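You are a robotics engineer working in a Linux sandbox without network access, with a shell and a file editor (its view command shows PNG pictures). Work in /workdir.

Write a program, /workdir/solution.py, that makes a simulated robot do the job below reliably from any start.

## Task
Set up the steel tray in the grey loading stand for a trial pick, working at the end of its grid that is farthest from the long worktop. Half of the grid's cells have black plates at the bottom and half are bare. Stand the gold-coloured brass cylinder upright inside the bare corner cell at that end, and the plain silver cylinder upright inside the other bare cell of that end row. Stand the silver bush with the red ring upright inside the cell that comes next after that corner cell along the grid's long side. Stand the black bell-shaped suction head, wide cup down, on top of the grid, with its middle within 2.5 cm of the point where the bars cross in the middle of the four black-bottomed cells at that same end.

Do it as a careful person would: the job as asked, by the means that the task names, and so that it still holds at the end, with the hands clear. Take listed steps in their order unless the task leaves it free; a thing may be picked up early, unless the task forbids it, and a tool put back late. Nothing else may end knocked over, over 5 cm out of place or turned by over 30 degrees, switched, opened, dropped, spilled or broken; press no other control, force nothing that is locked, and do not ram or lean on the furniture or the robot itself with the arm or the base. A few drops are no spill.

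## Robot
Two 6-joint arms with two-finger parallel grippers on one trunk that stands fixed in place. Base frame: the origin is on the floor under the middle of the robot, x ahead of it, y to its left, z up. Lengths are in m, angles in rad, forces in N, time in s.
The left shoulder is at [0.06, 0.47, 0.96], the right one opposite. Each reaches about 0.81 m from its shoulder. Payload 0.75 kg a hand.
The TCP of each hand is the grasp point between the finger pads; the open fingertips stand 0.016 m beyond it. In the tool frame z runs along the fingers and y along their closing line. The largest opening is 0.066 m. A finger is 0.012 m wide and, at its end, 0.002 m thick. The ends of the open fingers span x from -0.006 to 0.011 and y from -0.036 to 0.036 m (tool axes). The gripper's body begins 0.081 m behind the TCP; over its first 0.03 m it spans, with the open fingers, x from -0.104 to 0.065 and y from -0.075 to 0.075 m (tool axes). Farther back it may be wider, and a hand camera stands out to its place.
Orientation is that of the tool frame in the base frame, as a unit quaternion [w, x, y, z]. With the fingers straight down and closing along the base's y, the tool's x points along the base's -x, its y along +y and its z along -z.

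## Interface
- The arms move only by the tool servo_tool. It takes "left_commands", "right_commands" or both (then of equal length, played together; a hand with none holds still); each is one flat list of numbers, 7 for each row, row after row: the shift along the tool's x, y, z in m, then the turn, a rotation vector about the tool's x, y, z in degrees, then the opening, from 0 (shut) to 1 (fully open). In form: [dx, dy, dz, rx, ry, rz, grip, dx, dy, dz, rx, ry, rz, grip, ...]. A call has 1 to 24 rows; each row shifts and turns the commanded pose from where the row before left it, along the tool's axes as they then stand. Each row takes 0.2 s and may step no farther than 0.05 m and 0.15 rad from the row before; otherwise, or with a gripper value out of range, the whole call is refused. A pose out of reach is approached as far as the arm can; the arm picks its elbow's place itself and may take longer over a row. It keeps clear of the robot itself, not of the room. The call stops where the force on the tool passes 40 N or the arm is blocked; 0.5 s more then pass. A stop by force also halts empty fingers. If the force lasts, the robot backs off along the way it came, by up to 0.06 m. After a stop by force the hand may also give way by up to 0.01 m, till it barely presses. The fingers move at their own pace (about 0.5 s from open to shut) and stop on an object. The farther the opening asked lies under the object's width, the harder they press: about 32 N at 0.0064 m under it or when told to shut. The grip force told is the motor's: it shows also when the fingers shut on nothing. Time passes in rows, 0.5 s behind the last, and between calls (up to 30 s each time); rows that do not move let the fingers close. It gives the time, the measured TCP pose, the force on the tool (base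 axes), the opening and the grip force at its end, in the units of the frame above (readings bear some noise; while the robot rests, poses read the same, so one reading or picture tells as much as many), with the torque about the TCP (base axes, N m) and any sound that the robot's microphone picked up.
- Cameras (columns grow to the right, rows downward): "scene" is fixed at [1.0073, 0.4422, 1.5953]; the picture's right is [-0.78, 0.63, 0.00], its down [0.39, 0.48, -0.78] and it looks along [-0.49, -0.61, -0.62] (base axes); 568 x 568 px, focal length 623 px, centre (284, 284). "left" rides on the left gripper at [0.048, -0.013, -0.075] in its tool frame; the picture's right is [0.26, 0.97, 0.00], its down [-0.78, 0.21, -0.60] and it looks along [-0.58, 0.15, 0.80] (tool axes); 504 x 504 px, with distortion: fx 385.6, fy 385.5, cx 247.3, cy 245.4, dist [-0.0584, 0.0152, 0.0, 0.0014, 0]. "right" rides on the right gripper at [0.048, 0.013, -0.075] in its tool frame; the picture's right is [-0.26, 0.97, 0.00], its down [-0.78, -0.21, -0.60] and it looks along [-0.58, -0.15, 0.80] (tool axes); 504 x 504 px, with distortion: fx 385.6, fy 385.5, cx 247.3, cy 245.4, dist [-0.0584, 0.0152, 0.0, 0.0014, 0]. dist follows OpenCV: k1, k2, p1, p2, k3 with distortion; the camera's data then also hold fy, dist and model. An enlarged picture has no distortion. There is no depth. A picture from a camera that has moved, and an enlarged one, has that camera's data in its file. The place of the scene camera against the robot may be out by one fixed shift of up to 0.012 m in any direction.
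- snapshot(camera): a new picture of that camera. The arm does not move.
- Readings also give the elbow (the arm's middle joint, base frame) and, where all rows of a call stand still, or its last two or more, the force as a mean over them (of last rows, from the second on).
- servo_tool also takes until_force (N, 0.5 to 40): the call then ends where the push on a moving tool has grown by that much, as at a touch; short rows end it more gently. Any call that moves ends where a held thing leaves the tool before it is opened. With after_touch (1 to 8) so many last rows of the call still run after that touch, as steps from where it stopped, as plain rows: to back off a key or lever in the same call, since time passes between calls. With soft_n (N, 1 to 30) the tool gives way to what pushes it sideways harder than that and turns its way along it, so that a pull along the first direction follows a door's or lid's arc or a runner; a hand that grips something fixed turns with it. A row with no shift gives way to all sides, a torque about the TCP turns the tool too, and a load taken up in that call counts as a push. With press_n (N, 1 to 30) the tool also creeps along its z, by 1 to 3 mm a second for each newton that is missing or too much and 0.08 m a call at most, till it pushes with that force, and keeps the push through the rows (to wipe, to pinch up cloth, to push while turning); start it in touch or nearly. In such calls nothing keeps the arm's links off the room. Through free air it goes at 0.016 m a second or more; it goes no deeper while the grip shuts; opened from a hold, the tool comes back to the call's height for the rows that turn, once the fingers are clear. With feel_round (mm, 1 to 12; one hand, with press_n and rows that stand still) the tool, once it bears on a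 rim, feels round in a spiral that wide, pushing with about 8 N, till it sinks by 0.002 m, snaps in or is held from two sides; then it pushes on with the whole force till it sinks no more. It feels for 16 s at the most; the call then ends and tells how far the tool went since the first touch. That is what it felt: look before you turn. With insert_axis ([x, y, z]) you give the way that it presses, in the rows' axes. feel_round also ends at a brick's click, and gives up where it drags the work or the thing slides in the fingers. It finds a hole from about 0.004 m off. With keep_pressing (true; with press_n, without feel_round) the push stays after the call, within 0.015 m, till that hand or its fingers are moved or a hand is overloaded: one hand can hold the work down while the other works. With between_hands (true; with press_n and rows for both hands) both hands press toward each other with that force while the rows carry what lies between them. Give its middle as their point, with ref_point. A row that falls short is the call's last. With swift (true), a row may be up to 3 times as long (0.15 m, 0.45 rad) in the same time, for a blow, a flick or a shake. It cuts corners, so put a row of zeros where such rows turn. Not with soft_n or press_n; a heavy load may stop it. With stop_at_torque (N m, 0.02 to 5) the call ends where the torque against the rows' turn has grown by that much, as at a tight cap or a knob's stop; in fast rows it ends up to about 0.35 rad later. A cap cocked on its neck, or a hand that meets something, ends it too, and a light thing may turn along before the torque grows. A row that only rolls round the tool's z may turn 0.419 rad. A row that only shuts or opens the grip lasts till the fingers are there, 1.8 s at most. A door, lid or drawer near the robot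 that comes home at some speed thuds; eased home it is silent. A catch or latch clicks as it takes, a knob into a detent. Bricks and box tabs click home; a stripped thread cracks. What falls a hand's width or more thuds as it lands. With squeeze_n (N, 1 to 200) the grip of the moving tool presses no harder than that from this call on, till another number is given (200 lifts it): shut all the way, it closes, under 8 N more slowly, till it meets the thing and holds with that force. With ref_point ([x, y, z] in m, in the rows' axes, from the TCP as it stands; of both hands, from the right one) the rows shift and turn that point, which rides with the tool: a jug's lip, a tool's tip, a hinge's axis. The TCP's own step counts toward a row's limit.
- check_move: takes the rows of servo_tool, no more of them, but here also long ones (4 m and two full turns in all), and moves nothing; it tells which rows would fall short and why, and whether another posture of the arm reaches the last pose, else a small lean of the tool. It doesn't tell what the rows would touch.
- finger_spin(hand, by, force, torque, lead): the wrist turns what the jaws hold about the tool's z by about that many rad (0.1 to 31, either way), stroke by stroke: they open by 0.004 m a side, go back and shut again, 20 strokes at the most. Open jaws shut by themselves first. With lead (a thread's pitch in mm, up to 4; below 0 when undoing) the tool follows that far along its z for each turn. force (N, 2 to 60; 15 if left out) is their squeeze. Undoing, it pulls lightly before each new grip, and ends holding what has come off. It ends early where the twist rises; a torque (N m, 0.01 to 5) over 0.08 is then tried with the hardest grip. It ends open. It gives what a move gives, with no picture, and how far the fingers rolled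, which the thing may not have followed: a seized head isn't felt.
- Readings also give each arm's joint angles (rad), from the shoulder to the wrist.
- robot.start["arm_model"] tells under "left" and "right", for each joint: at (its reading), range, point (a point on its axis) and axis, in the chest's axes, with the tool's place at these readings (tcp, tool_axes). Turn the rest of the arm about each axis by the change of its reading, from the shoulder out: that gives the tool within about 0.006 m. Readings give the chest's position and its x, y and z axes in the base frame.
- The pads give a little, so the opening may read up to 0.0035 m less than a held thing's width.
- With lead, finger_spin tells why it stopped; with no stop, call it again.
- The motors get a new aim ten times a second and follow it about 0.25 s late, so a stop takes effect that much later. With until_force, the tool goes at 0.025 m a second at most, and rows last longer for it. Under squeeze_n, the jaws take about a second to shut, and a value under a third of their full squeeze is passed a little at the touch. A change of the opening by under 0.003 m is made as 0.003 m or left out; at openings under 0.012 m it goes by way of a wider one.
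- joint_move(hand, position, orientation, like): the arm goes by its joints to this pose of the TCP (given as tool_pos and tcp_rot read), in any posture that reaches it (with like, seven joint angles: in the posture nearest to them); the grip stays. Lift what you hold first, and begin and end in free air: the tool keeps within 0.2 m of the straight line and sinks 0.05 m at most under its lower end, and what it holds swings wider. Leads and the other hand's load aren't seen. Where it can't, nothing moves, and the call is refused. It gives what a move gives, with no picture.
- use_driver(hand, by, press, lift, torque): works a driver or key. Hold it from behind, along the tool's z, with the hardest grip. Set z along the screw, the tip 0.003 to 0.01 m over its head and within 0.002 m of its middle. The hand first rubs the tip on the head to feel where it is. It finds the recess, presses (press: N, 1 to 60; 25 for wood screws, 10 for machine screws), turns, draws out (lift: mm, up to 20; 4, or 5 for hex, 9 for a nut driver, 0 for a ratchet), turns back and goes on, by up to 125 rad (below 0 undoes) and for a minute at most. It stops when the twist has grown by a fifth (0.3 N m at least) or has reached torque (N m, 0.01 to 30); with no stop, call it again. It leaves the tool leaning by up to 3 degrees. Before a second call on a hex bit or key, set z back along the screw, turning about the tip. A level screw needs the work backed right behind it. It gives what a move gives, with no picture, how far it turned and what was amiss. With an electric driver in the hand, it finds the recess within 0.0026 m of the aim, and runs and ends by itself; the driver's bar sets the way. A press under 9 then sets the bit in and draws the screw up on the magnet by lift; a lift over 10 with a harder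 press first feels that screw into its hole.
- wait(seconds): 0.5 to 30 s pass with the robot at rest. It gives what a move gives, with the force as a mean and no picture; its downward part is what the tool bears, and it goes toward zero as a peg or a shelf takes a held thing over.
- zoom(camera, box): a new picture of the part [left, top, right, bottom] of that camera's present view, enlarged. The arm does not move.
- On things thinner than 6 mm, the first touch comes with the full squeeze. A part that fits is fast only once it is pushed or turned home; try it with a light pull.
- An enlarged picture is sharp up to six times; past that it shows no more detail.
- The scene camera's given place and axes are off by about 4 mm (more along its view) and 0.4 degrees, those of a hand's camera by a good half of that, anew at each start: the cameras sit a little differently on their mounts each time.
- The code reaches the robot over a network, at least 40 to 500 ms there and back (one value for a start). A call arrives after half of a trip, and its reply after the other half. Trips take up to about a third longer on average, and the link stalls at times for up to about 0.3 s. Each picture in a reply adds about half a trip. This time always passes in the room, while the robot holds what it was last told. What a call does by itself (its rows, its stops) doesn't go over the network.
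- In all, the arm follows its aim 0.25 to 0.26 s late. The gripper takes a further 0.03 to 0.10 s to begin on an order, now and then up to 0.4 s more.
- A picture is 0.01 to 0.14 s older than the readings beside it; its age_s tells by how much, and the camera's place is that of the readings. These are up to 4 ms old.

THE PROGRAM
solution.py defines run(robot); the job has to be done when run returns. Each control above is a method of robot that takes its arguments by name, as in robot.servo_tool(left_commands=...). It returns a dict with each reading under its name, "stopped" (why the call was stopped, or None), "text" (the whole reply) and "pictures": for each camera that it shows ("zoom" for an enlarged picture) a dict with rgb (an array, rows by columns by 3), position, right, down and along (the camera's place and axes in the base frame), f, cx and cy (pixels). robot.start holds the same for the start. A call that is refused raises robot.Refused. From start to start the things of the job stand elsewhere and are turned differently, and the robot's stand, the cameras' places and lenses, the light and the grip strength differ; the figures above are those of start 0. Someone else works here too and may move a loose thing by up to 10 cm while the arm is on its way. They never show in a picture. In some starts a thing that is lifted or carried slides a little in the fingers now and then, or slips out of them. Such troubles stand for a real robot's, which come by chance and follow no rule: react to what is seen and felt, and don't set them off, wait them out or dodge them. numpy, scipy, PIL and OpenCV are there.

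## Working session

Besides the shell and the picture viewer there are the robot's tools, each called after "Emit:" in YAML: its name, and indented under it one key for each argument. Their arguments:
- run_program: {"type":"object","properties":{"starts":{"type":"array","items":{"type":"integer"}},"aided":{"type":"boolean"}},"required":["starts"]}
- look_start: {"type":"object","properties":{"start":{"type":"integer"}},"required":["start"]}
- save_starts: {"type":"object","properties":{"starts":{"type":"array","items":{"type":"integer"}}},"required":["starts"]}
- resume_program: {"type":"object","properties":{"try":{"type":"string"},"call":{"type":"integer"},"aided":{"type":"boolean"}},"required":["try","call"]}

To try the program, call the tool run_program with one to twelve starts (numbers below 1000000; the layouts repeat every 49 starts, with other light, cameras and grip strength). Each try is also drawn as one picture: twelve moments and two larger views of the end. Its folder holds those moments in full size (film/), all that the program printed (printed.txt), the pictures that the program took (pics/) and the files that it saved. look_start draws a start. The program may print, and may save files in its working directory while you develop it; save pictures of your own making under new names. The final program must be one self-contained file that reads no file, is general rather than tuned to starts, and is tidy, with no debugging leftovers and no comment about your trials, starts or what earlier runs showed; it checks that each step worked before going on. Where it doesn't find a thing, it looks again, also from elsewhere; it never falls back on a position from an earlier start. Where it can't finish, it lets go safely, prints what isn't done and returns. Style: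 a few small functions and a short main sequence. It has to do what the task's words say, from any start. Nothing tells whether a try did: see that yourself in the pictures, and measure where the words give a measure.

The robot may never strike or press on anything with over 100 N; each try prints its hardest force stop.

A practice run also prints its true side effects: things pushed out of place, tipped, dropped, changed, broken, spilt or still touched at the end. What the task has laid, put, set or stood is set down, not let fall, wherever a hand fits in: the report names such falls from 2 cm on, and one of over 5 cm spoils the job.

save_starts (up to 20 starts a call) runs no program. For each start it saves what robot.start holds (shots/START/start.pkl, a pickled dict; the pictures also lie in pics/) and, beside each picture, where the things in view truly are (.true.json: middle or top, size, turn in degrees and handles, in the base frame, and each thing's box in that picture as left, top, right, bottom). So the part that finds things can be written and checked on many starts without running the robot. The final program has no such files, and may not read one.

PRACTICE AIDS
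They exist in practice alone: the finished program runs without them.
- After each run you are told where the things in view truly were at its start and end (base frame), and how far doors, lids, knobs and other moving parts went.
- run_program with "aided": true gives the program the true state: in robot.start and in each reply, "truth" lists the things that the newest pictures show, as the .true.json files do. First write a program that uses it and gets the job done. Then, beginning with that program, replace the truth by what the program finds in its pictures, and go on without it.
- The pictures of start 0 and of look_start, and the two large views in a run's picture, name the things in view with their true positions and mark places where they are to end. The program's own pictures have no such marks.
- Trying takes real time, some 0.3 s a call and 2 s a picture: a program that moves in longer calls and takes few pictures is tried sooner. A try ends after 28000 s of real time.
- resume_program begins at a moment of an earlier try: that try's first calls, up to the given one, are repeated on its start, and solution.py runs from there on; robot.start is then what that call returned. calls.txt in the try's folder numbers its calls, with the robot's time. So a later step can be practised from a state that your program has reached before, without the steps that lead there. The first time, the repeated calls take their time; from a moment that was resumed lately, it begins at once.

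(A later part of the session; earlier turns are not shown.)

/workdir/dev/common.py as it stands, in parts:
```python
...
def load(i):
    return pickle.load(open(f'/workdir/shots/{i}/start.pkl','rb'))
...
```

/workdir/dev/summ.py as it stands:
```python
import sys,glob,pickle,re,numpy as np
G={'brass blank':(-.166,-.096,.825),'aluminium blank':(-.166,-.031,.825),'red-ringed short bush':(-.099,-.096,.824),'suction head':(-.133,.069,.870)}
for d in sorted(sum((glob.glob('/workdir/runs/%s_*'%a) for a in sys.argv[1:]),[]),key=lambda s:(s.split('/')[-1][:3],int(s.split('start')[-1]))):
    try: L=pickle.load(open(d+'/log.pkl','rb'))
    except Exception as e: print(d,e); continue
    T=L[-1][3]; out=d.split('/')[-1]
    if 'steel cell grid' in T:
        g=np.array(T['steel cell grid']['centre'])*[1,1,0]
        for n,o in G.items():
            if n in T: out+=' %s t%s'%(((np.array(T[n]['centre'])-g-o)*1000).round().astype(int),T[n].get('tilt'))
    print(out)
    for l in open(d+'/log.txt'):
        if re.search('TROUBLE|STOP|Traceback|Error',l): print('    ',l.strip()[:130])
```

Emit:
run_program:
  starts: [103,104,101,112,113,114,115,116,117,118,119,120]
  aided: true

```text
start 103: the program ran to its end; ended at 399 s after 267 calls; force stops 0; side effects: none; picture: runs/028_start103/film.png
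truly, at the start (base frame, m): red-ringed short bush middle [0.498, -0.204, 0.889], turned 114.0 degrees; second outer open grid cell top [0.599, -0.048, 0.795], turned 90.0 degrees; aluminium blank middle [0.672, -0.218, 0.89], turned -152.0 degrees; first inner open grid cell top [0.532, 0.017, 0.795], turned 90.0 degrees; brass blank middle [0.412, -0.212, 0.89], turned 7.0 degrees; first outer open grid cell top [0.532, -0.048, 0.795], turned 90.0 degrees; suction head middle [0.558, 0.336, 0.89], turned -120.0 degrees; steel cell grid middle [0.698, 0.048, 0.817], turned 90.0 degrees; vent button middle [0.558, 0.336, 0.922], slid to -0.0 (shut 0.0, open 0.003); black nest plate middle [0.599, 0.113, 0.8], turned 90.0 degrees
truly, at the end (base frame, m): red-ringed short bush middle [0.589, -0.047, 0.824], turned 122.0 degrees; second outer open grid cell top [0.599, -0.048, 0.795], turned 90.0 degrees; aluminium blank middle [0.525, 0.016, 0.825], turned -94.0 degrees; first inner open grid cell top [0.532, 0.017, 0.795], turned 90.0 degrees; brass blank middle [0.531, -0.047, 0.825], turned 5.0 degrees; first outer open grid cell top [0.532, -0.048, 0.795], turned 90.0 degrees; suction head middle [0.566, 0.113, 0.87], turned -151.0 degrees; steel cell grid middle [0.696, 0.048, 0.817], turned 90.0 degrees
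truly, parts that move: vent button slides from 0 (shut) to 3 (open) mm: -0 at the start, -0 to -0 on the way, -0 at the end; sliding carrier plate slides from 0 (shut) to 240 (open) mm: 0 at the start, 0 to 0 on the way, 0 at the end

start 104: the program ran to its end; ended at 299 s after 197 calls; force stops 0; side effects: none; picture: runs/028_start104/film.png
truly, at the start (base frame, m): red-ringed short bush middle [0.612, -0.244, 0.889], turned -103.0 degrees; second outer open grid cell top [0.599, -0.048, 0.795], turned 90.0 degrees; aluminium blank middle [0.555, -0.189, 0.89], turned 93.0 degrees; first inner open grid cell top [0.532, 0.017, 0.795], turned 90.0 degrees; brass blank middle [0.336, -0.102, 0.89], turned 38.0 degrees; first outer open grid cell top [0.532, -0.048, 0.795], turned 90.0 degrees; suction head middle [0.423, 0.318, 0.89], turned 65.0 degrees; steel cell grid middle [0.698, 0.048, 0.817], turned 90.0 degrees; vent button middle [0.423, 0.318, 0.922], slid to -0.0 (shut 0.0, open 0.003); black nest plate middle [0.599, 0.113, 0.8], turned 90.0 degrees
truly, at the end (base frame, m): red-ringed short bush middle [0.6, -0.047, 0.824], turned -83.0 degrees; second outer open grid cell top [0.599, -0.048, 0.795], turned 90.0 degrees; aluminium blank middle [0.532, 0.019, 0.825], turned 114.0 degrees; first inner open grid cell top [0.532, 0.017, 0.795], turned 90.0 degrees; brass blank middle [0.532, -0.047, 0.825], turned 29.0 degrees; first outer open grid cell top [0.532, -0.048, 0.795], turned 90.0 degrees; suction head middle [0.567, 0.11, 0.87], turned 55.0 degrees; steel cell grid middle [0.697, 0.047, 0.817], turned 90.0 degrees
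truly, parts that move: vent button slides from 0 (shut) to 3 (open) mm: -0 at the start, -0 to -0 on the way, -0 at the end; sliding carrier plate slides from 0 (shut) to 240 (open) mm: 0 at the start, 0 to 0 on the way, 0 at the end

start 101: the program ran to its end; ended at 352 s after 218 calls; force stops 0; side effects: none; picture: runs/028_start101/film.png
truly, at the start (base frame, m): red-ringed short bush middle [0.5, -0.239, 0.889], turned -87.0 degrees; second outer open grid cell top [0.649, -0.098, 0.795], turned 90.0 degrees; aluminium blank middle [0.573, -0.281, 0.89], turned -129.0 degrees; first inner open grid cell top [0.582, -0.033, 0.795], turned 90.0 degrees; brass blank middle [0.433, -0.262, 0.89], turned 25.0 degrees; first outer open grid cell top [0.582, -0.098, 0.795], turned 90.0 degrees; suction head middle [0.519, 0.257, 0.89], turned 4.0 degrees; steel cell grid middle [0.748, -0.002, 0.817], turned 90.0 degrees; vent button middle [0.519, 0.257, 0.922], slid to -0.0 (shut 0.0, open 0.003)
truly, at the end (base frame, m): red-ringed short bush middle [0.652, -0.097, 0.824], turned -75.0 degrees; second outer open grid cell top [0.649, -0.098, 0.795], turned 90.0 degrees; aluminium blank middle [0.586, -0.033, 0.825], turned -114.0 degrees; first inner open grid cell top [0.582, -0.033, 0.795], turned 90.0 degrees; brass blank middle [0.582, -0.097, 0.825], turned 35.0 degrees; first outer open grid cell top [0.582, -0.098, 0.795], turned 90.0 degrees; suction head middle [0.617, 0.063, 0.87], turned -5.0 degrees; steel cell grid middle [0.748, -0.002, 0.817], turned 90.0 degrees
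truly, parts that move: vent button slides from 0 (shut) to 3 (open) mm: -0 at the start, -0 to -0 on the way, -0 at the end; sliding carrier plate slides from 0 (shut) to 240 (open) mm: 0 at the start, 0 to 0 on the way, 0 at the end

start 112: the program ran to its end; ended at 232 s after 187 calls; force stops 0; side effects: none; picture: runs/028_start112/film.png
truly, at the start (base frame, m): red-ringed short bush middle [0.576, -0.281, 0.889], turned 120.0 degrees; second outer open grid cell top [0.599, -0.098, 0.795], turned 90.0 degrees; aluminium blank middle [0.66, -0.276, 0.89], turned -56.0 degrees; first inner open grid cell top [0.532, -0.033, 0.795], turned 90.0 degrees; brass blank middle [0.307, -0.275, 0.89], turned -155.0 degrees; first outer open grid cell top [0.532, -0.098, 0.795], turned 90.0 degrees; suction head middle [0.542, 0.253, 0.89], turned 112.0 degrees; steel cell grid middle [0.698, -0.001, 0.817], turned 90.0 degrees; vent button middle [0.542, 0.253, 0.922], slid to -0.0 (shut 0.0, open 0.003); black nest plate middle [0.599, 0.064, 0.8], turned 90.0 degrees
truly, at the end (base frame, m): red-ringed short bush middle [0.602, -0.096, 0.824], turned 130.0 degrees; second outer open grid cell top [0.599, -0.098, 0.795], turned 90.0 degrees; aluminium blank middle [0.535, -0.032, 0.825], turned -37.0 degrees; brass blank middle [0.534, -0.099, 0.825], turned -154.0 degrees; first outer open grid cell top [0.532, -0.098, 0.795], turned 90.0 degrees; suction head middle [0.571, 0.06, 0.87], turned 92.0 degrees; steel cell grid middle [0.698, -0.001, 0.817], turned 90.0 degrees
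truly, parts that move: vent button slides from 0 (shut) to 3 (open) mm: -0 at the start, -0 to -0 on the way, -0 at the end; sliding carrier plate slides from 0 (shut) to 240 (open) mm: 0 at the start, 0 to 0 on the way, 0 at the end

start 113: the program ran to its end; ended at 296 s after 231 calls; force stops 0; side effects: none; picture: runs/028_start113/film.png
truly, at the start (base frame, m): red-ringed short bush middle [0.412, -0.344, 0.889], turned 24.0 degrees; aluminium blank middle [0.673, -0.342, 0.89], turned -39.0 degrees; brass blank middle [0.351, -0.311, 0.89], turned -3.0 degrees; suction head middle [0.526, 0.215, 0.89], turned -24.0 degrees; steel cell grid middle [0.698, -0.052, 0.817], turned 90.0 degrees; vent button middle [0.526, 0.215, 0.922], slid to -0.0 (shut 0.0, open 0.003); black nest plate middle [0.599, 0.013, 0.8], turned 90.0 degrees
truly, at the end (base frame, m): red-ringed short bush middle [0.601, -0.146, 0.824], turned 33.0 degrees; second outer open grid cell top [0.599, -0.148, 0.795], turned 90.0 degrees; aluminium blank middle [0.531, -0.082, 0.825], turned -20.0 degrees; brass blank middle [0.532, -0.146, 0.825], turned 0.0 degrees; suction head middle [0.568, 0.01, 0.87], turned -33.0 degrees; steel cell grid middle [0.697, -0.052, 0.817], turned 90.0 degrees
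truly, parts that move: vent button slides from 0 (shut) to 3 (open) mm: -0 at the start, -0 to -0 on the way, -0 at the end; sliding carrier plate slides from 0 (shut) to 240 (open) mm: 0 at the start, 0 to 0 on the way, 0 at the end

start 114: the program ran to its end; ended at 248 s after 191 calls; force stops 0; side effects: none; picture: runs/028_start114/film.png
truly, at the start (base frame, m): red-ringed short bush middle [0.387, -0.252, 0.889], turned -169.0 degrees; second outer open grid cell top [0.599, -0.098, 0.795], turned 90.0 degrees; aluminium blank middle [0.522, -0.278, 0.89], turned 84.0 degrees; first inner open grid cell top [0.532, -0.033, 0.795], turned 90.0 degrees; brass blank middle [0.304, -0.278, 0.89], turned -112.0 degrees; first outer open grid cell top [0.532, -0.098, 0.795], turned 90.0 degrees; suction head middle [0.517, 0.277, 0.89], turned -9.0 degrees; steel cell grid middle [0.698, -0.002, 0.817], turned 90.0 degrees; vent button middle [0.517, 0.277, 0.922], slid to -0.0 (shut 0.0, open 0.003); black nest plate middle [0.599, 0.063, 0.8], turned 90.0 degrees
truly, at the end (base frame, m): red-ringed short bush middle [0.601, -0.097, 0.824], turned -169.0 degrees; second outer open grid cell top [0.599, -0.098, 0.795], turned 90.0 degrees; aluminium blank middle [0.534, -0.031, 0.825], turned 102.0 degrees; brass blank middle [0.534, -0.097, 0.825], turned -113.0 degrees; first outer open grid cell top [0.532, -0.098, 0.795], turned 90.0 degrees; suction head middle [0.571, 0.061, 0.87], turned -29.0 degrees; steel cell grid middle [0.698, -0.002, 0.817], turned 90.0 degrees
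truly, parts that move: vent button slides from 0 (shut) to 3 (open) mm: -0 at the start, -0 to -0 on the way, -0 at the end; sliding carrier plate slides from 0 (shut) to 240 (open) mm: 0 at the start, 0 to 0 on the way, 0 at the end

start 115: the program ran to its end; ended at 277 s after 201 calls; force stops 0; side effects: none; picture: runs/028_start115/film.png
truly, at the start (base frame, m): red-ringed short bush middle [0.506, -0.275, 0.889], turned 92.0 degrees; second outer open grid cell top [0.649, -0.098, 0.795], turned 90.0 degrees; aluminium blank middle [0.559, -0.24, 0.89], turned 72.0 degrees; first inner open grid cell top [0.582, -0.033, 0.795], turned 90.0 degrees; brass blank middle [0.405, -0.274, 0.89], turned -134.0 degrees; first outer open grid cell top [0.582, -0.098, 0.795], turned 90.0 degrees; suction head middle [0.537, 0.284, 0.89], turned 65.0 degrees; steel cell grid middle [0.748, -0.002, 0.817], turned 90.0 degrees; vent button middle [0.537, 0.284, 0.922], slid to -0.0 (shut 0.0, open 0.003)
truly, at the end (base frame, m): red-ringed short bush middle [0.648, -0.096, 0.824], turned 89.0 degrees; second outer open grid cell top [0.649, -0.098, 0.795], turned 90.0 degrees; aluminium blank middle [0.582, -0.032, 0.825], turned 80.0 degrees; brass blank middle [0.584, -0.097, 0.825], turned -147.0 degrees; first outer open grid cell top [0.582, -0.098, 0.795], turned 90.0 degrees; suction head middle [0.618, 0.062, 0.87], turned 57.0 degrees; steel cell grid middle [0.748, -0.002, 0.817], turned 90.0 degrees
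truly, parts that move: vent button slides from 0 (shut) to 3 (open) mm: -0 at the start, -0 to -0 on the way, -0 at the end; sliding carrier plate slides from 0 (shut) to 240 (open) mm: 0 at the start, 0 to 0 on the way, 0 at the end

start 116: the program ran to its end; ended at 258 s after 194 calls; force stops 0; side effects: none; picture: runs/028_start116/film.png
truly, at the start (base frame, m): red-ringed short bush middle [0.497, -0.249, 0.889], turned -172.0 degrees; second outer open grid cell top [0.599, -0.048, 0.795], turned 90.0 degrees; aluminium blank middle [0.557, -0.206, 0.89], turned -135.0 degrees; first inner open grid cell top [0.532, 0.017, 0.795], turned 90.0 degrees; brass blank middle [0.39, -0.225, 0.89], turned 46.0 degrees; first outer open grid cell top [0.532, -0.048, 0.795], turned 90.0 degrees; suction head middle [0.531, 0.305, 0.89], turned 88.0 degrees; steel cell grid middle [0.698, 0.048, 0.817], turned 90.0 degrees; vent button middle [0.531, 0.305, 0.922], slid to -0.0 (shut 0.0, open 0.003); black nest plate middle [0.599, 0.113, 0.8], turned 90.0 degrees
truly, at the end (base frame, m): red-ringed short bush middle [0.602, -0.048, 0.824], turned -162.0 degrees; second outer open grid cell top [0.599, -0.048, 0.795], turned 90.0 degrees; aluminium blank middle [0.536, 0.017, 0.825], turned -106.0 degrees; first inner open grid cell top [0.532, 0.017, 0.795], turned 90.0 degrees; brass blank middle [0.534, -0.049, 0.825], turned 47.0 degrees; first outer open grid cell top [0.532, -0.048, 0.795], turned 90.0 degrees; suction head middle [0.569, 0.109, 0.87], turned 68.0 degrees; steel cell grid middle [0.698, 0.048, 0.817], turned 90.0 degrees
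truly, parts that move: vent button slides from 0 (shut) to 3 (open) mm: -0 at the start, -0 to -0 on the way, -0 at the end; sliding carrier plate slides from 0 (shut) to 240 (open) mm: 0 at the start, 0 to 0 on the way, 0 at the end

start 117: the program ran to its end; ended at 297 s after 195 calls; force stops 0; side effects: none; picture: runs/028_start117/film.png
truly, at the start (base frame, m): red-ringed short bush middle [0.506, -0.284, 0.889], turned 79.0 degrees; second outer open grid cell top [0.599, -0.098, 0.795], turned 90.0 degrees; aluminium blank middle [0.708, -0.277, 0.89], turned -11.0 degrees; first inner open grid cell top [0.532, -0.033, 0.795], turned 90.0 degrees; brass blank middle [0.431, -0.252, 0.89], turned 67.0 degrees; first outer open grid cell top [0.532, -0.098, 0.795], turned 90.0 degrees; suction head middle [0.489, 0.281, 0.89], turned 139.0 degrees; steel cell grid middle [0.698, -0.001, 0.817], turned 90.0 degrees; vent button middle [0.489, 0.281, 0.922], slid to -0.0 (shut 0.0, open 0.003); black nest plate middle [0.599, 0.064, 0.8], turned 90.0 degrees
truly, at the end (base frame, m): red-ringed short bush middle [0.603, -0.097, 0.824], turned 100.0 degrees; second outer open grid cell top [0.599, -0.098, 0.795], turned 90.0 degrees; aluminium blank middle [0.536, -0.033, 0.825], turned 8.0 degrees; first inner open grid cell top [0.532, -0.033, 0.795], turned 90.0 degrees; brass blank middle [0.533, -0.097, 0.825], turned 78.0 degrees; first outer open grid cell top [0.532, -0.098, 0.795], turned 90.0 degrees; suction head middle [0.569, 0.061, 0.87], turned 118.0 degrees; steel cell grid middle [0.698, -0.001, 0.817], turned 90.0 degrees
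truly, parts that move: vent button slides from 0 (shut) to 3 (open) mm: -0 at the start, -0 to -0 on the way, -0 at the end; sliding carrier plate slides from 0 (shut) to 240 (open) mm: 0 at the start, 0 to 0 on the way, 0 at the end

start 118: the program ran to its end; ended at 336 s after 194 calls; force stops 0; side effects: none; picture: runs/028_start118/film.png
truly, at the start (base frame, m): red-ringed short bush middle [0.5, -0.285, 0.889], turned 5.0 degrees; aluminium blank middle [0.617, -0.263, 0.89], turned 77.0 degrees; brass blank middle [0.369, -0.285, 0.89], turned -143.0 degrees; suction head middle [0.482, 0.253, 0.89], turned 164.0 degrees; steel cell grid middle [0.698, -0.001, 0.817], turned 90.0 degrees; vent button middle [0.482, 0.253, 0.922], slid to -0.0 (shut 0.0, open 0.003); black nest plate middle [0.599, 0.064, 0.8], turned 90.0 degrees
truly, at the end (base frame, m): red-ringed short bush middle [0.602, -0.096, 0.824], turned 20.0 degrees; second outer open grid cell top [0.599, -0.098, 0.795], turned 90.0 degrees; aluminium blank middle [0.534, -0.031, 0.825], turned 100.0 degrees; brass blank middle [0.534, -0.097, 0.825], turned -130.0 degrees; suction head middle [0.57, 0.061, 0.87], turned 151.0 degrees; steel cell grid middle [0.698, -0.001, 0.817], turned 90.0 degrees
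truly, parts that move: vent button slides from 0 (shut) to 3 (open) mm: -0 at the start, -0 to -0 on the way, -0 at the end; sliding carrier plate slides from 0 (shut) to 240 (open) mm: 0 at the start, 0 to 0 on the way, 0 at the end

start 119: the program ran to its end; ended at 259 s after 190 calls; force stops 0; side effects: none; picture: runs/028_start119/film.png
truly, at the start (base frame, m): red-ringed short bush middle [0.495, -0.285, 0.889], turned 56.0 degrees; second outer open grid cell top [0.599, -0.098, 0.795], turned 90.0 degrees; aluminium blank middle [0.677, -0.279, 0.89], turned -60.0 degrees; first inner open grid cell top [0.532, -0.033, 0.795], turned 90.0 degrees; brass blank middle [0.416, -0.289, 0.89], turned 107.0 degrees; first outer open grid cell top [0.532, -0.098, 0.795], turned 90.0 degrees; suction head middle [0.52, 0.281, 0.89], turned -106.0 degrees; steel cell grid middle [0.698, -0.002, 0.817], turned 90.0 degrees; vent button middle [0.52, 0.281, 0.922], slid to -0.0 (shut 0.0, open 0.003); black nest plate middle [0.599, 0.063, 0.8], turned 90.0 degrees
truly, at the end (base frame, m): red-ringed short bush middle [0.601, -0.094, 0.824], turned 61.0 degrees; second outer open grid cell top [0.599, -0.098, 0.795], turned 90.0 degrees; aluminium blank middle [0.533, -0.029, 0.825], turned -24.0 degrees; first inner open grid cell top [0.532, -0.033, 0.795], turned 90.0 degrees; brass blank middle [0.533, -0.096, 0.825], turned 117.0 degrees; first outer open grid cell top [0.532, -0.098, 0.795], turned 90.0 degrees; suction head middle [0.57, 0.061, 0.87], turned -127.0 degrees; steel cell grid middle [0.697, -0.001, 0.817], turned 90.0 degrees
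truly, parts that move: vent button slides from 0 (shut) to 3 (open) mm: -0 at the start, -0 to -0 on the way, -0 at the end; sliding carrier plate slides from 0 (shut) to 240 (open) mm: 0 at the start, 0 to 0 on the way, 0 at the end

start 120: the program ran to its end; ended at 351 s after 236 calls; force stops 0; side effects: none; picture: runs/028_start120/film.png
truly, at the start (base frame, m): red-ringed short bush middle [0.559, -0.247, 0.889], turned 73.0 degrees; second outer open grid cell top [0.599, -0.098, 0.795], turned 90.0 degrees; aluminium blank middle [0.642, -0.242, 0.89], turned 151.0 degrees; first inner open grid cell top [0.532, -0.033, 0.795], turned 90.0 degrees; brass blank middle [0.343, -0.249, 0.89], turned 146.0 degrees; first outer open grid cell top [0.532, -0.098, 0.795], turned 90.0 degrees; suction head middle [0.402, 0.26, 0.89], turned -95.0 degrees; steel cell grid middle [0.698, -0.002, 0.817], turned 90.0 degrees; vent button middle [0.402, 0.26, 0.922], slid to -0.0 (shut 0.0, open 0.003); black nest plate middle [0.599, 0.063, 0.8], turned 90.0 degrees
truly, at the end (base frame, m): red-ringed short bush middle [0.603, -0.097, 0.824], turned 94.0 degrees; second outer open grid cell top [0.599, -0.098, 0.795], turned 90.0 degrees; aluminium blank middle [0.537, -0.032, 0.825], turned 174.0 degrees; first inner open grid cell top [0.532, -0.033, 0.795], turned 90.0 degrees; brass blank middle [0.532, -0.098, 0.825], turned 144.0 degrees; first outer open grid cell top [0.532, -0.098, 0.795], turned 90.0 degrees; suction head middle [0.57, 0.061, 0.87], turned -105.0 degrees; steel cell grid middle [0.698, -0.002, 0.817], turned 90.0 degrees
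truly, parts that move: vent button slides from 0 (shut) to 3 (open) mm: -0 at the start, -0 to -0 on the way, -0 at the end; sliding carrier plate slides from 0 (shut) to 240 (open) mm: 0 at the start, 0 to 0.1 on the way, 0.1 at the end
```

```bash
cd /workdir; python dev/summ.py 028 | grep -v "held?\|TROUBLE stopped"; python dev/st1.py 28; grep "truth alum\|truth red\|touch\|truth steel" runs/028_start103/log.txt | tail -32 | cut -c1-90
```

```text
028_start101 [0 1 0] t0 [4 0 0] t0 [3 1 0] t0 [ 2 -4  0] t0
     125.1 #73 TROUBLE it is not where it was expected
028_start103 [1 1 0] t0 [-5 -1  0] t0 [-8  1  0] t0 [ 3 -4  0] t0
     120.6 #75 TROUBLE it is not where it was expected
028_start104 [1 2 0] t0 [1 3 0] t0 [2 2 0] t0 [ 3 -6  0] t0
028_start112 [ 2 -2  0] t0 [3 0 0] t0 [3 1 0] t0 [ 6 -8  0] t0
028_start113 [1 2 0] t0 [0 1 0] t0 [3 2 0] t0 [ 4 -7  0] t0
     53.4 #34 STOP stopped in row 4 (right hand): the held thing left the tool; the commanded pose is now the measured one
     130.8 #97 TROUBLE it is not where it was expected
028_start114 [2 1 0] t0 [2 2 0] t0 [2 1 0] t0 [ 6 -6  0] t0
028_start115 [2 1 0] t0 [0 1 0] t0 [-1  2  0] t0 [ 3 -5  0] t0
028_start116 [ 2 -1  0] t0 [4 0 0] t0 [3 0 0] t0 [ 4 -8  0] t0
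028_start117 [1 0 0] t0 [ 4 -1  0] t0 [4 0 0] t0 [ 4 -7  0] t0
028_start118 [2 0 0] t0 [2 1 0] t0 [3 1 0] t0 [ 5 -7  0] t0
028_start119 [2 1 0] t0 [2 3 0] t0 [3 3 0] t0 [ 6 -7  0] t0
028_start120 [0 0 0] t0 [5 1 0] t0 [4 1 0] t0 [ 5 -6  0] t0
     121.8 #77 TROUBLE it slides in the fingers
     124.3 #77 STOP stopped in row 1 (right hand): the held thing left the tool; the commanded pose is now the measured one
     282.5 #186 STOP stopped in row 3 (left hand): the held thing left the tool; the commanded pose is now the measured one
('brass cylinder', 'scene', 'rim', 'false') 1 [0. 0. 0. 0. 0.] ('s/028_start113', 42)
('brass cylinder', 'scene', 'rim', 'true') 10 [0.74 0.75 0.78 0.82] ('s/028_start118', 8)
('brass cylinder', 'scene', 'upright', 'true') 54 [0.77 0.78 0.8  0.83] ('s/028_start104', 152)
('red-ringed bush', 'scene', 'rim', 'false') 7 [0. 0. 0. 0. 0.] ('s/028_start118', 80)
('red-ringed bush', 'scene', 'rim', 'true') 72 [0.   0.1  0.37 0.5 ] ('s/028_start115', 82)
('red-ringed bush', 'scene', 'upright', 'true') 25 [0.41 0.42 0.45 0.55] ('s/028_start114', 191)
('silver cylinder', 'scene', 'fallen', 'false') 1 [0.06 0.06 0.06 0.06 0.06] ('s/028_start114', 188)
('silver cylinder', 'scene', 'rim', 'false') 25 [0.25 0.32 0.34 0.35 0.35] ('s/028_start119', 12)
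('silver cylinder', 'scene', 'rim', 'true') 45 [0.54 0.54 0.64 0.7 ] ('s/028_start103', 27)
('silver cylinder', 'scene', 'upright', 'true') 37 [0.51 0.58 0.76 0.82] ('s/028_start114', 186)
('suction head', 'scene', 'rim', 'true') 94 [0.51 0.52 0.53 0.57] ('s/028_start101', 85)
('suction head', 'scene', 'upright', 'true') 12 [0.54 0.55 0.57 0.6 ] ('s/028_start120', 237)
12 force [0.    0.1   0.2   0.245 0.3  ] sink [-4.  -3.3 -2.  -0.3  0.5]
25 force [0.  0.1 0.1 0.1 0.2] sink [-4.4 -2.9 -0.4  0.1  0.2]
12 force [0.  0.  0.1 0.1 0.1] sink [-5.  -3.3 -0.6  0.   0.1]
 243.2 #157    truth aluminium [0.4, -0.219, 0.913] 2
 244.8 #158    truth aluminium [0.356, -0.22, 0.924] 3
 246.2 #159    truth aluminium [0.311, -0.209, 0.914] 4
 247.8 #160    truth aluminium [0.305, -0.159, 0.892] 4
 249.3 #161    truth aluminium [0.314, -0.098, 0.907] 3
 250.9 #162    truth aluminium [0.312, -0.044, 0.891] 3
 252.5 #163    truth aluminium [0.309, 0.003, 0.897] 4
 254.1 #164    truth aluminium [0.358, 0.014, 0.905] 4
 255.9 #165    truth aluminium [0.414, 0.012, 0.873] 4
 257.4 #166    truth aluminium [0.471, 0.017, 0.886] 2
 259.2 #167    truth aluminium [0.527, 0.016, 0.849] 5
 262.0 #169    truth aluminium [0.526, 0.017, 0.826] 2
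 263.2 #171 touch [0.529 0.022 0.853] -0.07729
 264.2 #172 touch [0.529 0.022 0.853] -0.07339
 301.4 #197    truth red-ringe [0.501, -0.205, 0.893] 1
 302.6 #198    truth red-ringe [0.502, -0.205, 0.899] 2
 303.5 #199    truth red-ringe [0.502, -0.206, 0.904] 2
 306.4 #201    truth red-ringe [0.506, -0.201, 0.895] 1
 307.6 #202    truth red-ringe [0.503, -0.204, 0.895] 1
 308.7 #203    truth red-ringe [0.505, -0.204, 0.902] 2
 309.8 #204    truth red-ringe [0.505, -0.204, 0.91] 2
 311.4 #205    truth red-ringe [0.547, -0.21, 0.889] 1
 312.8 #206    truth red-ringe [0.57, -0.185, 0.903] 1
 314.4 #207    truth red-ringe [0.563, -0.136, 0.877] 1
 315.9 #208    truth red-ringe [0.571, -0.087, 0.89] 1
 317.6 #209    truth red-ringe [0.596, -0.053, 0.848] 5
 320.6 #211    truth red-ringe [0.591, -0.046, 0.824] 3
 321.5 #213 touch [ 0.589 -0.046  0.855] -0.0747
 322.5 #214 touch [ 0.59  -0.046  0.855] -0.0708
 327.8 #217    truth steel cel [0.696, 0.048, 0.817] 0
 380.6 #253 touch [0.568 0.116 0.898] 0.004058
 381.6 #254 touch [0.569 0.116 0.897] 0.007958
```

```bash
cd /workdir && awk '$1>110 && $1<266' runs/028_start103/log.txt | grep -v "recognise\|truth" | cut -c1-150 | tail -75; python - <<'E'
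import pickle,numpy as np
L=pickle.load(open('/workdir/runs/028_start103/log.pkl','rb'))
for i in range(146,175):
    n,k,r,T=L[i]
    if n!='servo_tool': print(i,n); continue
    rows=np.reshape(k.get('right_commands',[0]*7),(-1,7))
    print(i,len(rows),rows.sum(0)[:6].round(3),r['time'],r['right_tool_pos'],r['right_contact_force'],np.round(r['right_joint angles'],2))
E
```

```text
 117.8 #73 sight silver cylinder [-7.6 -5.2 15. ] [ 1.1  3.2 -0. ] 0.4094
 120.6 #75 sight silver cylinder [ 3.3  5.1 14. ] [ 0.9 -0.7 -0.1] 0.3416
 120.6 #75 TROUBLE it is not where it was expected
 128.5 #85 plan 4.908 0.05 56 pick [ 0.81  0.14 -0.57] [-0.56 -0.11 -0.82] to [ 0.406 -0.216  0.86 ] [ 0. -0.  1.] [ 0.28  0.78 -0.56]
 147.7 #88 sight silver cylinder [  3.6 -18.8  -9. ] [-0.  -0.8  0. ] 0.7186
 150.5 #90 sight silver cylinder [0.3 7.  0.9] [ 0.5 -1.   0. ] 0.6648
 152.9 #92 sight silver cylinder [-0.3  0.1 -0.2] [-0. -0. -0.] 0.6748
 159.6 #97 miss [-0.4  0.3 -0.1]
 161.3 #99 sight silver cylinder [-0.5  0.2  0.5] [1.  0.1 0. ] 0.6512
 161.3 #99 held [ 0.6 -0.1 -1.1] 0.0346
 170.0 #106 sight silver cylinder [-0.4 -0.3 -0. ] [-1.9  3.9  0. ] 0.7632
 176.7 #110 carry [ -1.    2.9 -25.3] [ 0.719 -0.219  0.938] -0.07592
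 178.2 #111 carry [ 4.2 -0.9  6.7] [ 0.672 -0.218  0.939] -0.0692
 179.8 #112 carry [-0.6 -1.1  6.7] [ 0.618 -0.217  0.939] -0.06247
 181.6 #113 carry [4.5 3.8 5.7] [ 0.569 -0.216  0.994] -0.05674
 183.2 #114 carry [-0.5 -1.   7.2] [ 0.514 -0.216  0.994] -0.04956
 184.7 #115 carry [-1.9 -0.   5.6] [ 0.464 -0.215  0.994] -0.04398
 187.0 #116 carry [-2.1  0.  13.8] [ 0.405 -0.217  0.979] -0.03015
 187.0 #117 inhand [ 1.9 -1.1  3.7] [-6.2  5.1 -0. ] 0.6892
 187.0 #117 grid [-3.  -1.5 -5.6] [-1.1  1.1  0.3] 0.2172 350
 187.0 #117 lean [-2.5  2.3  0. ]
 191.1 #119 down [-1.3 -1.3 70. ] 0.065 -0.02961
 192.5 #120 down [ 2.8  1.1 58.2] 0.053 -0.02437
 193.8 #121 down [-1.   0.2 42.1] 0.041 -0.02323
 195.0 #122 down [-0.7  0.1 28.9] 0.029 -0.0233
 196.2 #123 down [ 0.1 -0.6 16.8] 0.017 -0.02346
 197.4 #124 down [0.6 0.2 8.6] 0.005 -0.01983
 198.5 #125 touch [ 0.407 -0.215  0.929] -0.01603
 199.4 #126 touch [ 0.408 -0.215  0.929] -0.01213
 209.9 #138 plan 1.181 0.05 38 pick [ 0.46  0.39 -0.8 ] [-0.61 -0.51 -0.6 ] to [0.531 0.02  0.795] [ 0. -0.  1.] [ 0.47  0.4  -0.79]
 221.1 #141 sight silver cylinder [11.6 -0.4 -1.2] [ 1.5 -3.3  0. ] 0.7786
 223.9 #143 sight silver cylinder [-0.1 -0.7 -0.4] [-0.1 -0.1 -0. ] 0.7485
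 227.8 #145 miss [-0.7 -0.2 -0.1]
 229.5 #147 sight silver cylinder [ 0.4  1.  -0.5] [-0.5  2.1  0. ] 0.673
 229.5 #147 held [ 1.  -0.7  0.7] 0.0342
 237.5 #154 sight silver cylinder [0.1 0.3 0.3] [-0.   0.1 -0. ] 0.6882
 244.8 #159 carry [ 5.2  2.4 10.8] [ 0.354 -0.217  0.938] -0.03382
 246.2 #160 carry [-0.9 -1.   2.1] [ 0.316 -0.201  0.938] -0.0317
 247.8 #161 carry [ -6.   -6.2 -20.3] [ 0.316 -0.147  0.938] -0.03028
 249.3 #162 carry [ 2.6  1.3 -3.6] [ 0.316 -0.094  0.938] -0.03387
 250.9 #163 carry [  1.6   0.1 -19.3] [ 0.317 -0.04   0.938] -0.02928
 252.5 #164 carry [ -1.6  -0.4 -11.6] [0.317 0.009 0.938] -0.04087
 254.1 #165 carry [-3.2  2.9 -3.9] [0.367 0.016 0.938] -0.04475
 255.9 #166 carry [ -1.   -0.9 -36.2] [0.421 0.017 0.938] -0.04618
 257.4 #167 carry [-0.4  1.9 -3.5] [0.476 0.018 0.919] -0.04967
 259.2 #168 carry [ -0.1  -1.1 -43.6] [0.531 0.022 0.919] -0.05359
 259.2 #169 inhand [ 1.7  0.  -1.1] [ 0.8  0.4 -0.1] 0.6311
 259.2 #169 grid [-1.2  2.5  0.8] [-1.7 -0.3 -1.4] 0.4516 367
 259.2 #169 lean [ 4.1 -2.6 -0. ]
 263.2 #171 touch [0.529 0.022 0.853] -0.07729
 264.2 #172 touch [0.529 0.022 0.853] -0.07339
146 snapshot
147 snapshot
148 zoom
149 zoom
150 1 [-0.003  0.    -0.001  0.    -0.     0.   ] 235.2 [0.4011, -0.2288, 0.9233] [-12.6, -7.4, -2.6] [ 0.54  0.    0.    2.19  0.46  0.37 -0.56]
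151 2 [-0.011  0.001 -0.013  0.     0.     0.   ] 236.3 [0.4016, -0.2284, 0.9283] [-1.0, -1.4, -11.2] [ 0.54  0.    0.    2.16  0.4   0.43 -0.49]
152 2 [-0.008  0.001 -0.009  0.     0.     0.   ] 237.5 [0.4027, -0.2276, 0.939] [0.4, -0.9, -11.7] [ 0.54 -0.02  0.    2.13  0.36  0.47 -0.44]
153 snapshot
154 3 [ 0.015 -0.002  0.02  -0.    -0.    -0.   ] 240.1 [0.4065, -0.2245, 0.9346] [1.9, 0.6, 5.2] [ 0.54 -0.    0.    2.16  0.44  0.4  -0.52]
155 1 [-0.007  0.001 -0.008  0.     0.     0.   ] 241.1 [0.403, -0.2268, 0.9315] [-5.2, -3.1, -8.8] [ 0.54 -0.    0.    2.16  0.41  0.42 -0.49]
156 2 [-0.009  0.001 -0.011  0.     0.     0.   ] 242.3 [0.4041, -0.2262, 0.9384] [-0.1, -0.9, -11.7] [ 0.54 -0.01  0.    2.13  0.36  0.47 -0.44]
157 1 [-0.005  0.001 -0.005  0.     0.     0.   ] 243.2 [0.4046, -0.2256, 0.9452] [0.6, -1.0, -12.0] [ 0.54 -0.02  0.    2.12  0.35  0.49 -0.42]
158 4 [ 0.031  0.032 -0.022 -1.299  2.758  0.219] 244.8 [0.3601, -0.2254, 0.9564] [13.2, 8.7, -3.9] [ 0.61 -0.14  0.    2.2   0.27  0.54 -0.3 ]
159 3 [ 2.600e-02  3.900e-02 -1.000e-03 -3.461e+00  5.740e-01 -4.489e+00] 246.2 [0.3158, -0.2131, 0.9477] [12.3, 9.2, -1.2] [ 0.7  -0.2   0.    2.29  0.3   0.52 -0.32]
160 4 [-0.017  0.032  0.048 -3.121  0.517 -4.048] 247.8 [0.311, -0.1644, 0.9253] [-8.8, -10.5, -0.7] [ 0.81 -0.06  0.    2.23  0.36  0.43 -0.37]
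161 4 [-0.052  0.031  0.019 -2.542  0.421 -3.297] 249.3 [0.3199, -0.1031, 0.942] [-8.5, -12.6, -3.1] [ 0.89  0.07  0.    2.01  0.31  0.51 -0.31]
162 4 [-0.021  0.027  0.045 -2.089  0.346 -2.71 ] 250.9 [0.3192, -0.0505, 0.9263] [-7.4, -13.4, 4.9] [ 0.96  0.22  0.    1.87  0.3   0.49 -0.3 ]
163 4 [-0.044  0.026  0.013 -1.591  0.264 -2.063] 252.5 [0.3162, -0.0021, 0.934] [-8.9, -16.1, -3.3] [ 1.02  0.33  0.    1.67  0.25  0.59 -0.22]
164 4 [-0.033 -0.041  0.006  2.478 -0.411  3.214] 254.1 [0.3644, 0.0076, 0.9417] [-12.0, -15.3, -3.7] [ 0.96  0.42  0.    1.49  0.22  0.68 -0.19]
165 5 [-0.008 -0.053  0.038  2.608 -0.432  3.383] 255.9 [0.4212, 0.0054, 0.9094] [-13.7, -15.8, -2.9] [ 0.88  0.56  0.    1.37  0.22  0.66 -0.2 ]
166 4 [-0.04  -0.042  0.005  2.324 -1.38   2.907] 257.4 [0.4762, 0.0094, 0.9223] [-17.3, -18.3, -3.0] [ 0.82  0.68  0.    1.12  0.18  0.77 -0.15]
167 5 [-0.011 -0.043  0.049  7.36   2.316  6.803] 259.2 [0.5317, 0.0097, 0.8822] [-22.4, -23.8, -3.5] [0.79 0.91 0.   0.8  0.02 0.89 0.06]
168 snapshot
169 1 [-3.000e-03  0.000e+00 -4.000e-03 -1.254e+00 -4.686e+00  4.940e-01] 262.0 [0.531, 0.0092, 0.8596] [23.9, 24.2, -4.3] [0.78 0.9  0.   0.91 0.04 0.76 0.05]
170 1 [ 0.003 -0.     0.003  0.     0.     0.   ] 263.2 [0.5311, 0.009, 0.8595] [24.4, 24.2, -5.0] [0.78 0.9  0.   0.92 0.04 0.74 0.05]
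171 1 [ 0.003 -0.     0.003  0.     0.     0.   ] 264.2 [0.531, 0.0088, 0.8594] [22.4, 23.8, -2.5] [0.78 0.89 0.   0.93 0.04 0.73 0.05]
172 1 [-0.004  0.001 -0.004  0.     0.     0.   ] 265.1 [0.5306, 0.0079, 0.8595] [9.0, 9.4, -7.4] [0.78 0.89 0.   0.93 0.04 0.74 0.05]
173 1 [0. 0. 0. 0. 0. 0.] 266.3 [0.5302, 0.0074, 0.8597] [5.8, 7.1, -7.9] [0.78 0.89 0.   0.93 0.04 0.74 0.05]
174 3 [ 0.019 -0.003  0.026  0.    -0.    -0.   ] 267.7 [0.5339, 0.0114, 0.8572] [11.0, 11.5, 6.7] [0.78 0.89 0.   0.96 0.04 0.67 0.05]
```

```bash
cd /workdir && cat > dev/c4.py <<'E'
import pickle,sys,numpy as np
from scipy.spatial.transform import Rotation as Ro
L=pickle.load(open('/workdir/runs/%s/log.pkl'%sys.argv[1],'rb')); a,b=int(sys.argv[2]),int(sys.argv[3]); s='right'
def rd(r):
    w,x,y,z=r[s+'_tcp_rot']; return np.array(r[s+'_tool_pos']),Ro.from_quat([x,y,z,w]).as_matrix()
p,R=rd(L[0][2])
for i,(n,k,r,T) in enumerate(L):
    if n!='servo_tool' or s+'_commands' not in k: continue
    rows=np.reshape(k[s+'_commands'],(-1,7))
    for row in rows: p=p+R@row[:3]; R=R@Ro.from_rotvec(np.radians(row[3:6])).as_matrix()
    q,Q=rd(r)
    if a<=i<=b: print(i,len(rows),r['time'],q,((q-p)*1000).round(),np.degrees(Ro.from_matrix(Q@R.T).as_rotvec()).round(1),np.round(r[s+'_joint angles'],2),r[s+'_contact_force'],r['stopped'] or '')
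    if r['stopped']: p,R=q,Q
E
python dev/c4.py 028_start103 68 112
```

```text
70 13 116.0 [ 0.593  -0.2554  1.0063] [ -3.  -0. -36.] [-3.6  3.1  0.2] [ 0.36  0.39  0.    1.32  0.08  0.87 -0.03] [-16.8, -7.4, -3.4] 
71 5 117.8 [ 0.62   -0.2454  0.9314] [ -3.   0. -30.] [-3.4  2.2  0.5] [ 0.36  0.54  0.    1.33  0.09  0.68 -0.06] [3.4, 1.8, 7.6] 
73 3 120.6 [ 0.6405 -0.2423  0.9509] [ -4.   1. -38.] [-3.6  2.5  0.5] [ 0.34  0.63  0.    1.09  0.12  0.89 -0.06] [-23.7, -7.1, -3.5] 
76 1 124.1 [ 0.6428 -0.2415  0.9533] [ -4.   1. -38.] [-3.5  2.7  0.3] [ 0.34  0.64  0.    1.06  0.12  0.91 -0.06] [-24.6, -7.7, -4.5] 
77 3 125.5 [ 0.6442 -0.2407  0.9761] [ -2.   2. -41.] [-3.4  3.1  0.5] [ 0.34  0.64  0.    0.98  0.12  0.99 -0.04] [-24.2, -8.4, -5.5] 
78 11 128.5 [ 0.2796 -0.4286  1.0666] [  8.   5. -11.] [-2.9  2.5  0.6] [ 0.12 -0.54  0.    2.06  0.08  1.49 -0.09] [10.6, 3.2, 6.3] 
85 16 146.1 [ 0.665  -0.2337  0.9743] [ -4.  -1. -40.] [-3.4  3.7  0. ] [ 0.41  0.55  0.    1.3  -0.28  0.42  0.39] [-18.5, -8.5, -0.6] 
86 4 147.7 [ 0.6956 -0.2282  0.9015] [ -7.  -1. -42.] [-3.5  3.5  0.6] [ 0.39  0.75  0.    1.21 -0.31  0.32  0.42] [-20.3, -9.3, 2.6] 
88 4 150.5 [ 0.7372 -0.2382  0.9224] [ -5.   1. -43.] [-3.5  3.3  0.5] [ 0.35  0.86  0.    0.93 -0.15  0.45  0.22] [-27.4, -9.8, -0.6] 
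90 1 152.9 [ 0.7376 -0.2374  0.9233] [ -3.  -2. -45.] [-3.3  3.4  0.3] [ 0.35  0.86  0.    0.92 -0.15  0.46  0.23] [-20.2, -8.8, -1.2] 
92 3 155.6 [ 0.7635 -0.2269  0.9149] [ -5.  -1. -46.] [-3.3  3.2  0.2] [ 0.35  1.03  0.    0.62 -0.13  0.59  0.2 ] [-31.7, -12.7, -1.1] 
93 1 156.6 [ 0.7655 -0.2259  0.9158] [ -4.   1. -46.] [-3.3  3.   0.4] [ 0.35  1.05  0.    0.58 -0.12  0.6   0.19] [-35.6, -12.8, -1.2] 
94 1 157.6 [ 0.7656 -0.2281  0.9103] [ -4.   1. -51.] [-3.4  3.3  0.5] [ 0.35  1.05  0.    0.59 -0.12  0.6   0.18] [9.2, 4.0, 3.2] 
95 1 158.6 [ 0.7652 -0.2284  0.9125] [ -4.   1. -54.] [-3.5  3.7  0.5] [ 0.35  1.05  0.    0.58 -0.11  0.61  0.18] [-28.1, -9.0, -2.9] 
96 1 159.6 [ 0.7656 -0.2284  0.9157] [ -3.   1. -54.] [-3.6  3.7  0.3] [ 0.35  1.05  0.    0.57 -0.11  0.62  0.18] [-27.0, -9.3, -2.6] 
97 1 161.3 [ 0.7659 -0.2279  0.9159] [ -3.   1. -54.] [-3.3  3.5  0.4] [ 0.35  1.05  0.    0.57 -0.11  0.62  0.18] [10.8, 4.6, 2.3] 
102 3 167.7 [ 0.7698 -0.2266  0.9149] [ -1.   2. -31.] [-2.5  1.2  0.5] [ 0.35  1.05  0.    0.6  -0.12  0.55  0.19] [26.1, 10.6, 11.2] 
103 2 168.8 [ 0.7671 -0.229   0.9154] [ -4.  -1. -49.] [-3.2  3.3  0.2] [ 0.35  1.06  0.    0.57 -0.12  0.61  0.19] [-34.7, -13.5, 0.4] 
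104 2 170.0 [ 0.7684 -0.2293  0.932 ] [ -2.  -1. -51.] [-3.4  3.4 -0. ] [ 0.35  1.07  0.    0.49 -0.11  0.69  0.18] [-34.3, -13.0, -3.1] 
106 3 172.7 [ 0.77   -0.2271  0.9154] [ -3.   0. -42.] [-3.2  2.8  0.3] [ 0.35  1.08  0.    0.53 -0.11  0.62  0.18] [7.2, 3.4, 5.2] 
107 3 174.2 [ 0.7706 -0.2281  0.936 ] [ -2.  -1. -50.] [-3.4  3.4  0.1] [ 0.35  1.11  0.    0.4  -0.1   0.74  0.17] [-30.5, -11.6, -2.5] 
108 1 175.1 [ 0.7716 -0.228   0.9448] [ -1.  -0. -51.] [-3.5  3.4 -0.1] [ 0.35  1.14  0.    0.3  -0.1   0.8   0.16] [-19.2, -7.8, -1.5] 
109 4 176.7 [ 0.7189 -0.2269  0.9204] [ -2.   2. -76.] [-4.1  5.4  0.4] [ 0.32  0.87  0.    0.85  0.18  0.67 -0.17] [35.3, 11.3, -2.7] 
110 4 178.2 [ 0.6771 -0.2293  0.9526] [  2.   2. -69.] [-4.1  4.9  0.2] [ 0.34  0.72  0.    0.98  0.16  0.78 -0.14] [29.1, 8.8, -2.6] 
111 4 179.8 [ 0.6186 -0.2286  0.9526] [  2.   0. -62.] [-4.1  5.1  0.2] [ 0.37  0.52  0.    1.3   0.18  0.7  -0.17] [24.3, 9.3, -1.7] 
112 5 181.6 [ 0.5741 -0.2232  1.0071] [  6.   4. -57.] [-4.   4.5  0.3] [ 0.41  0.34  0.    1.42  0.17  0.75 -0.15] [22.2, 7.7, 0.3] 
```

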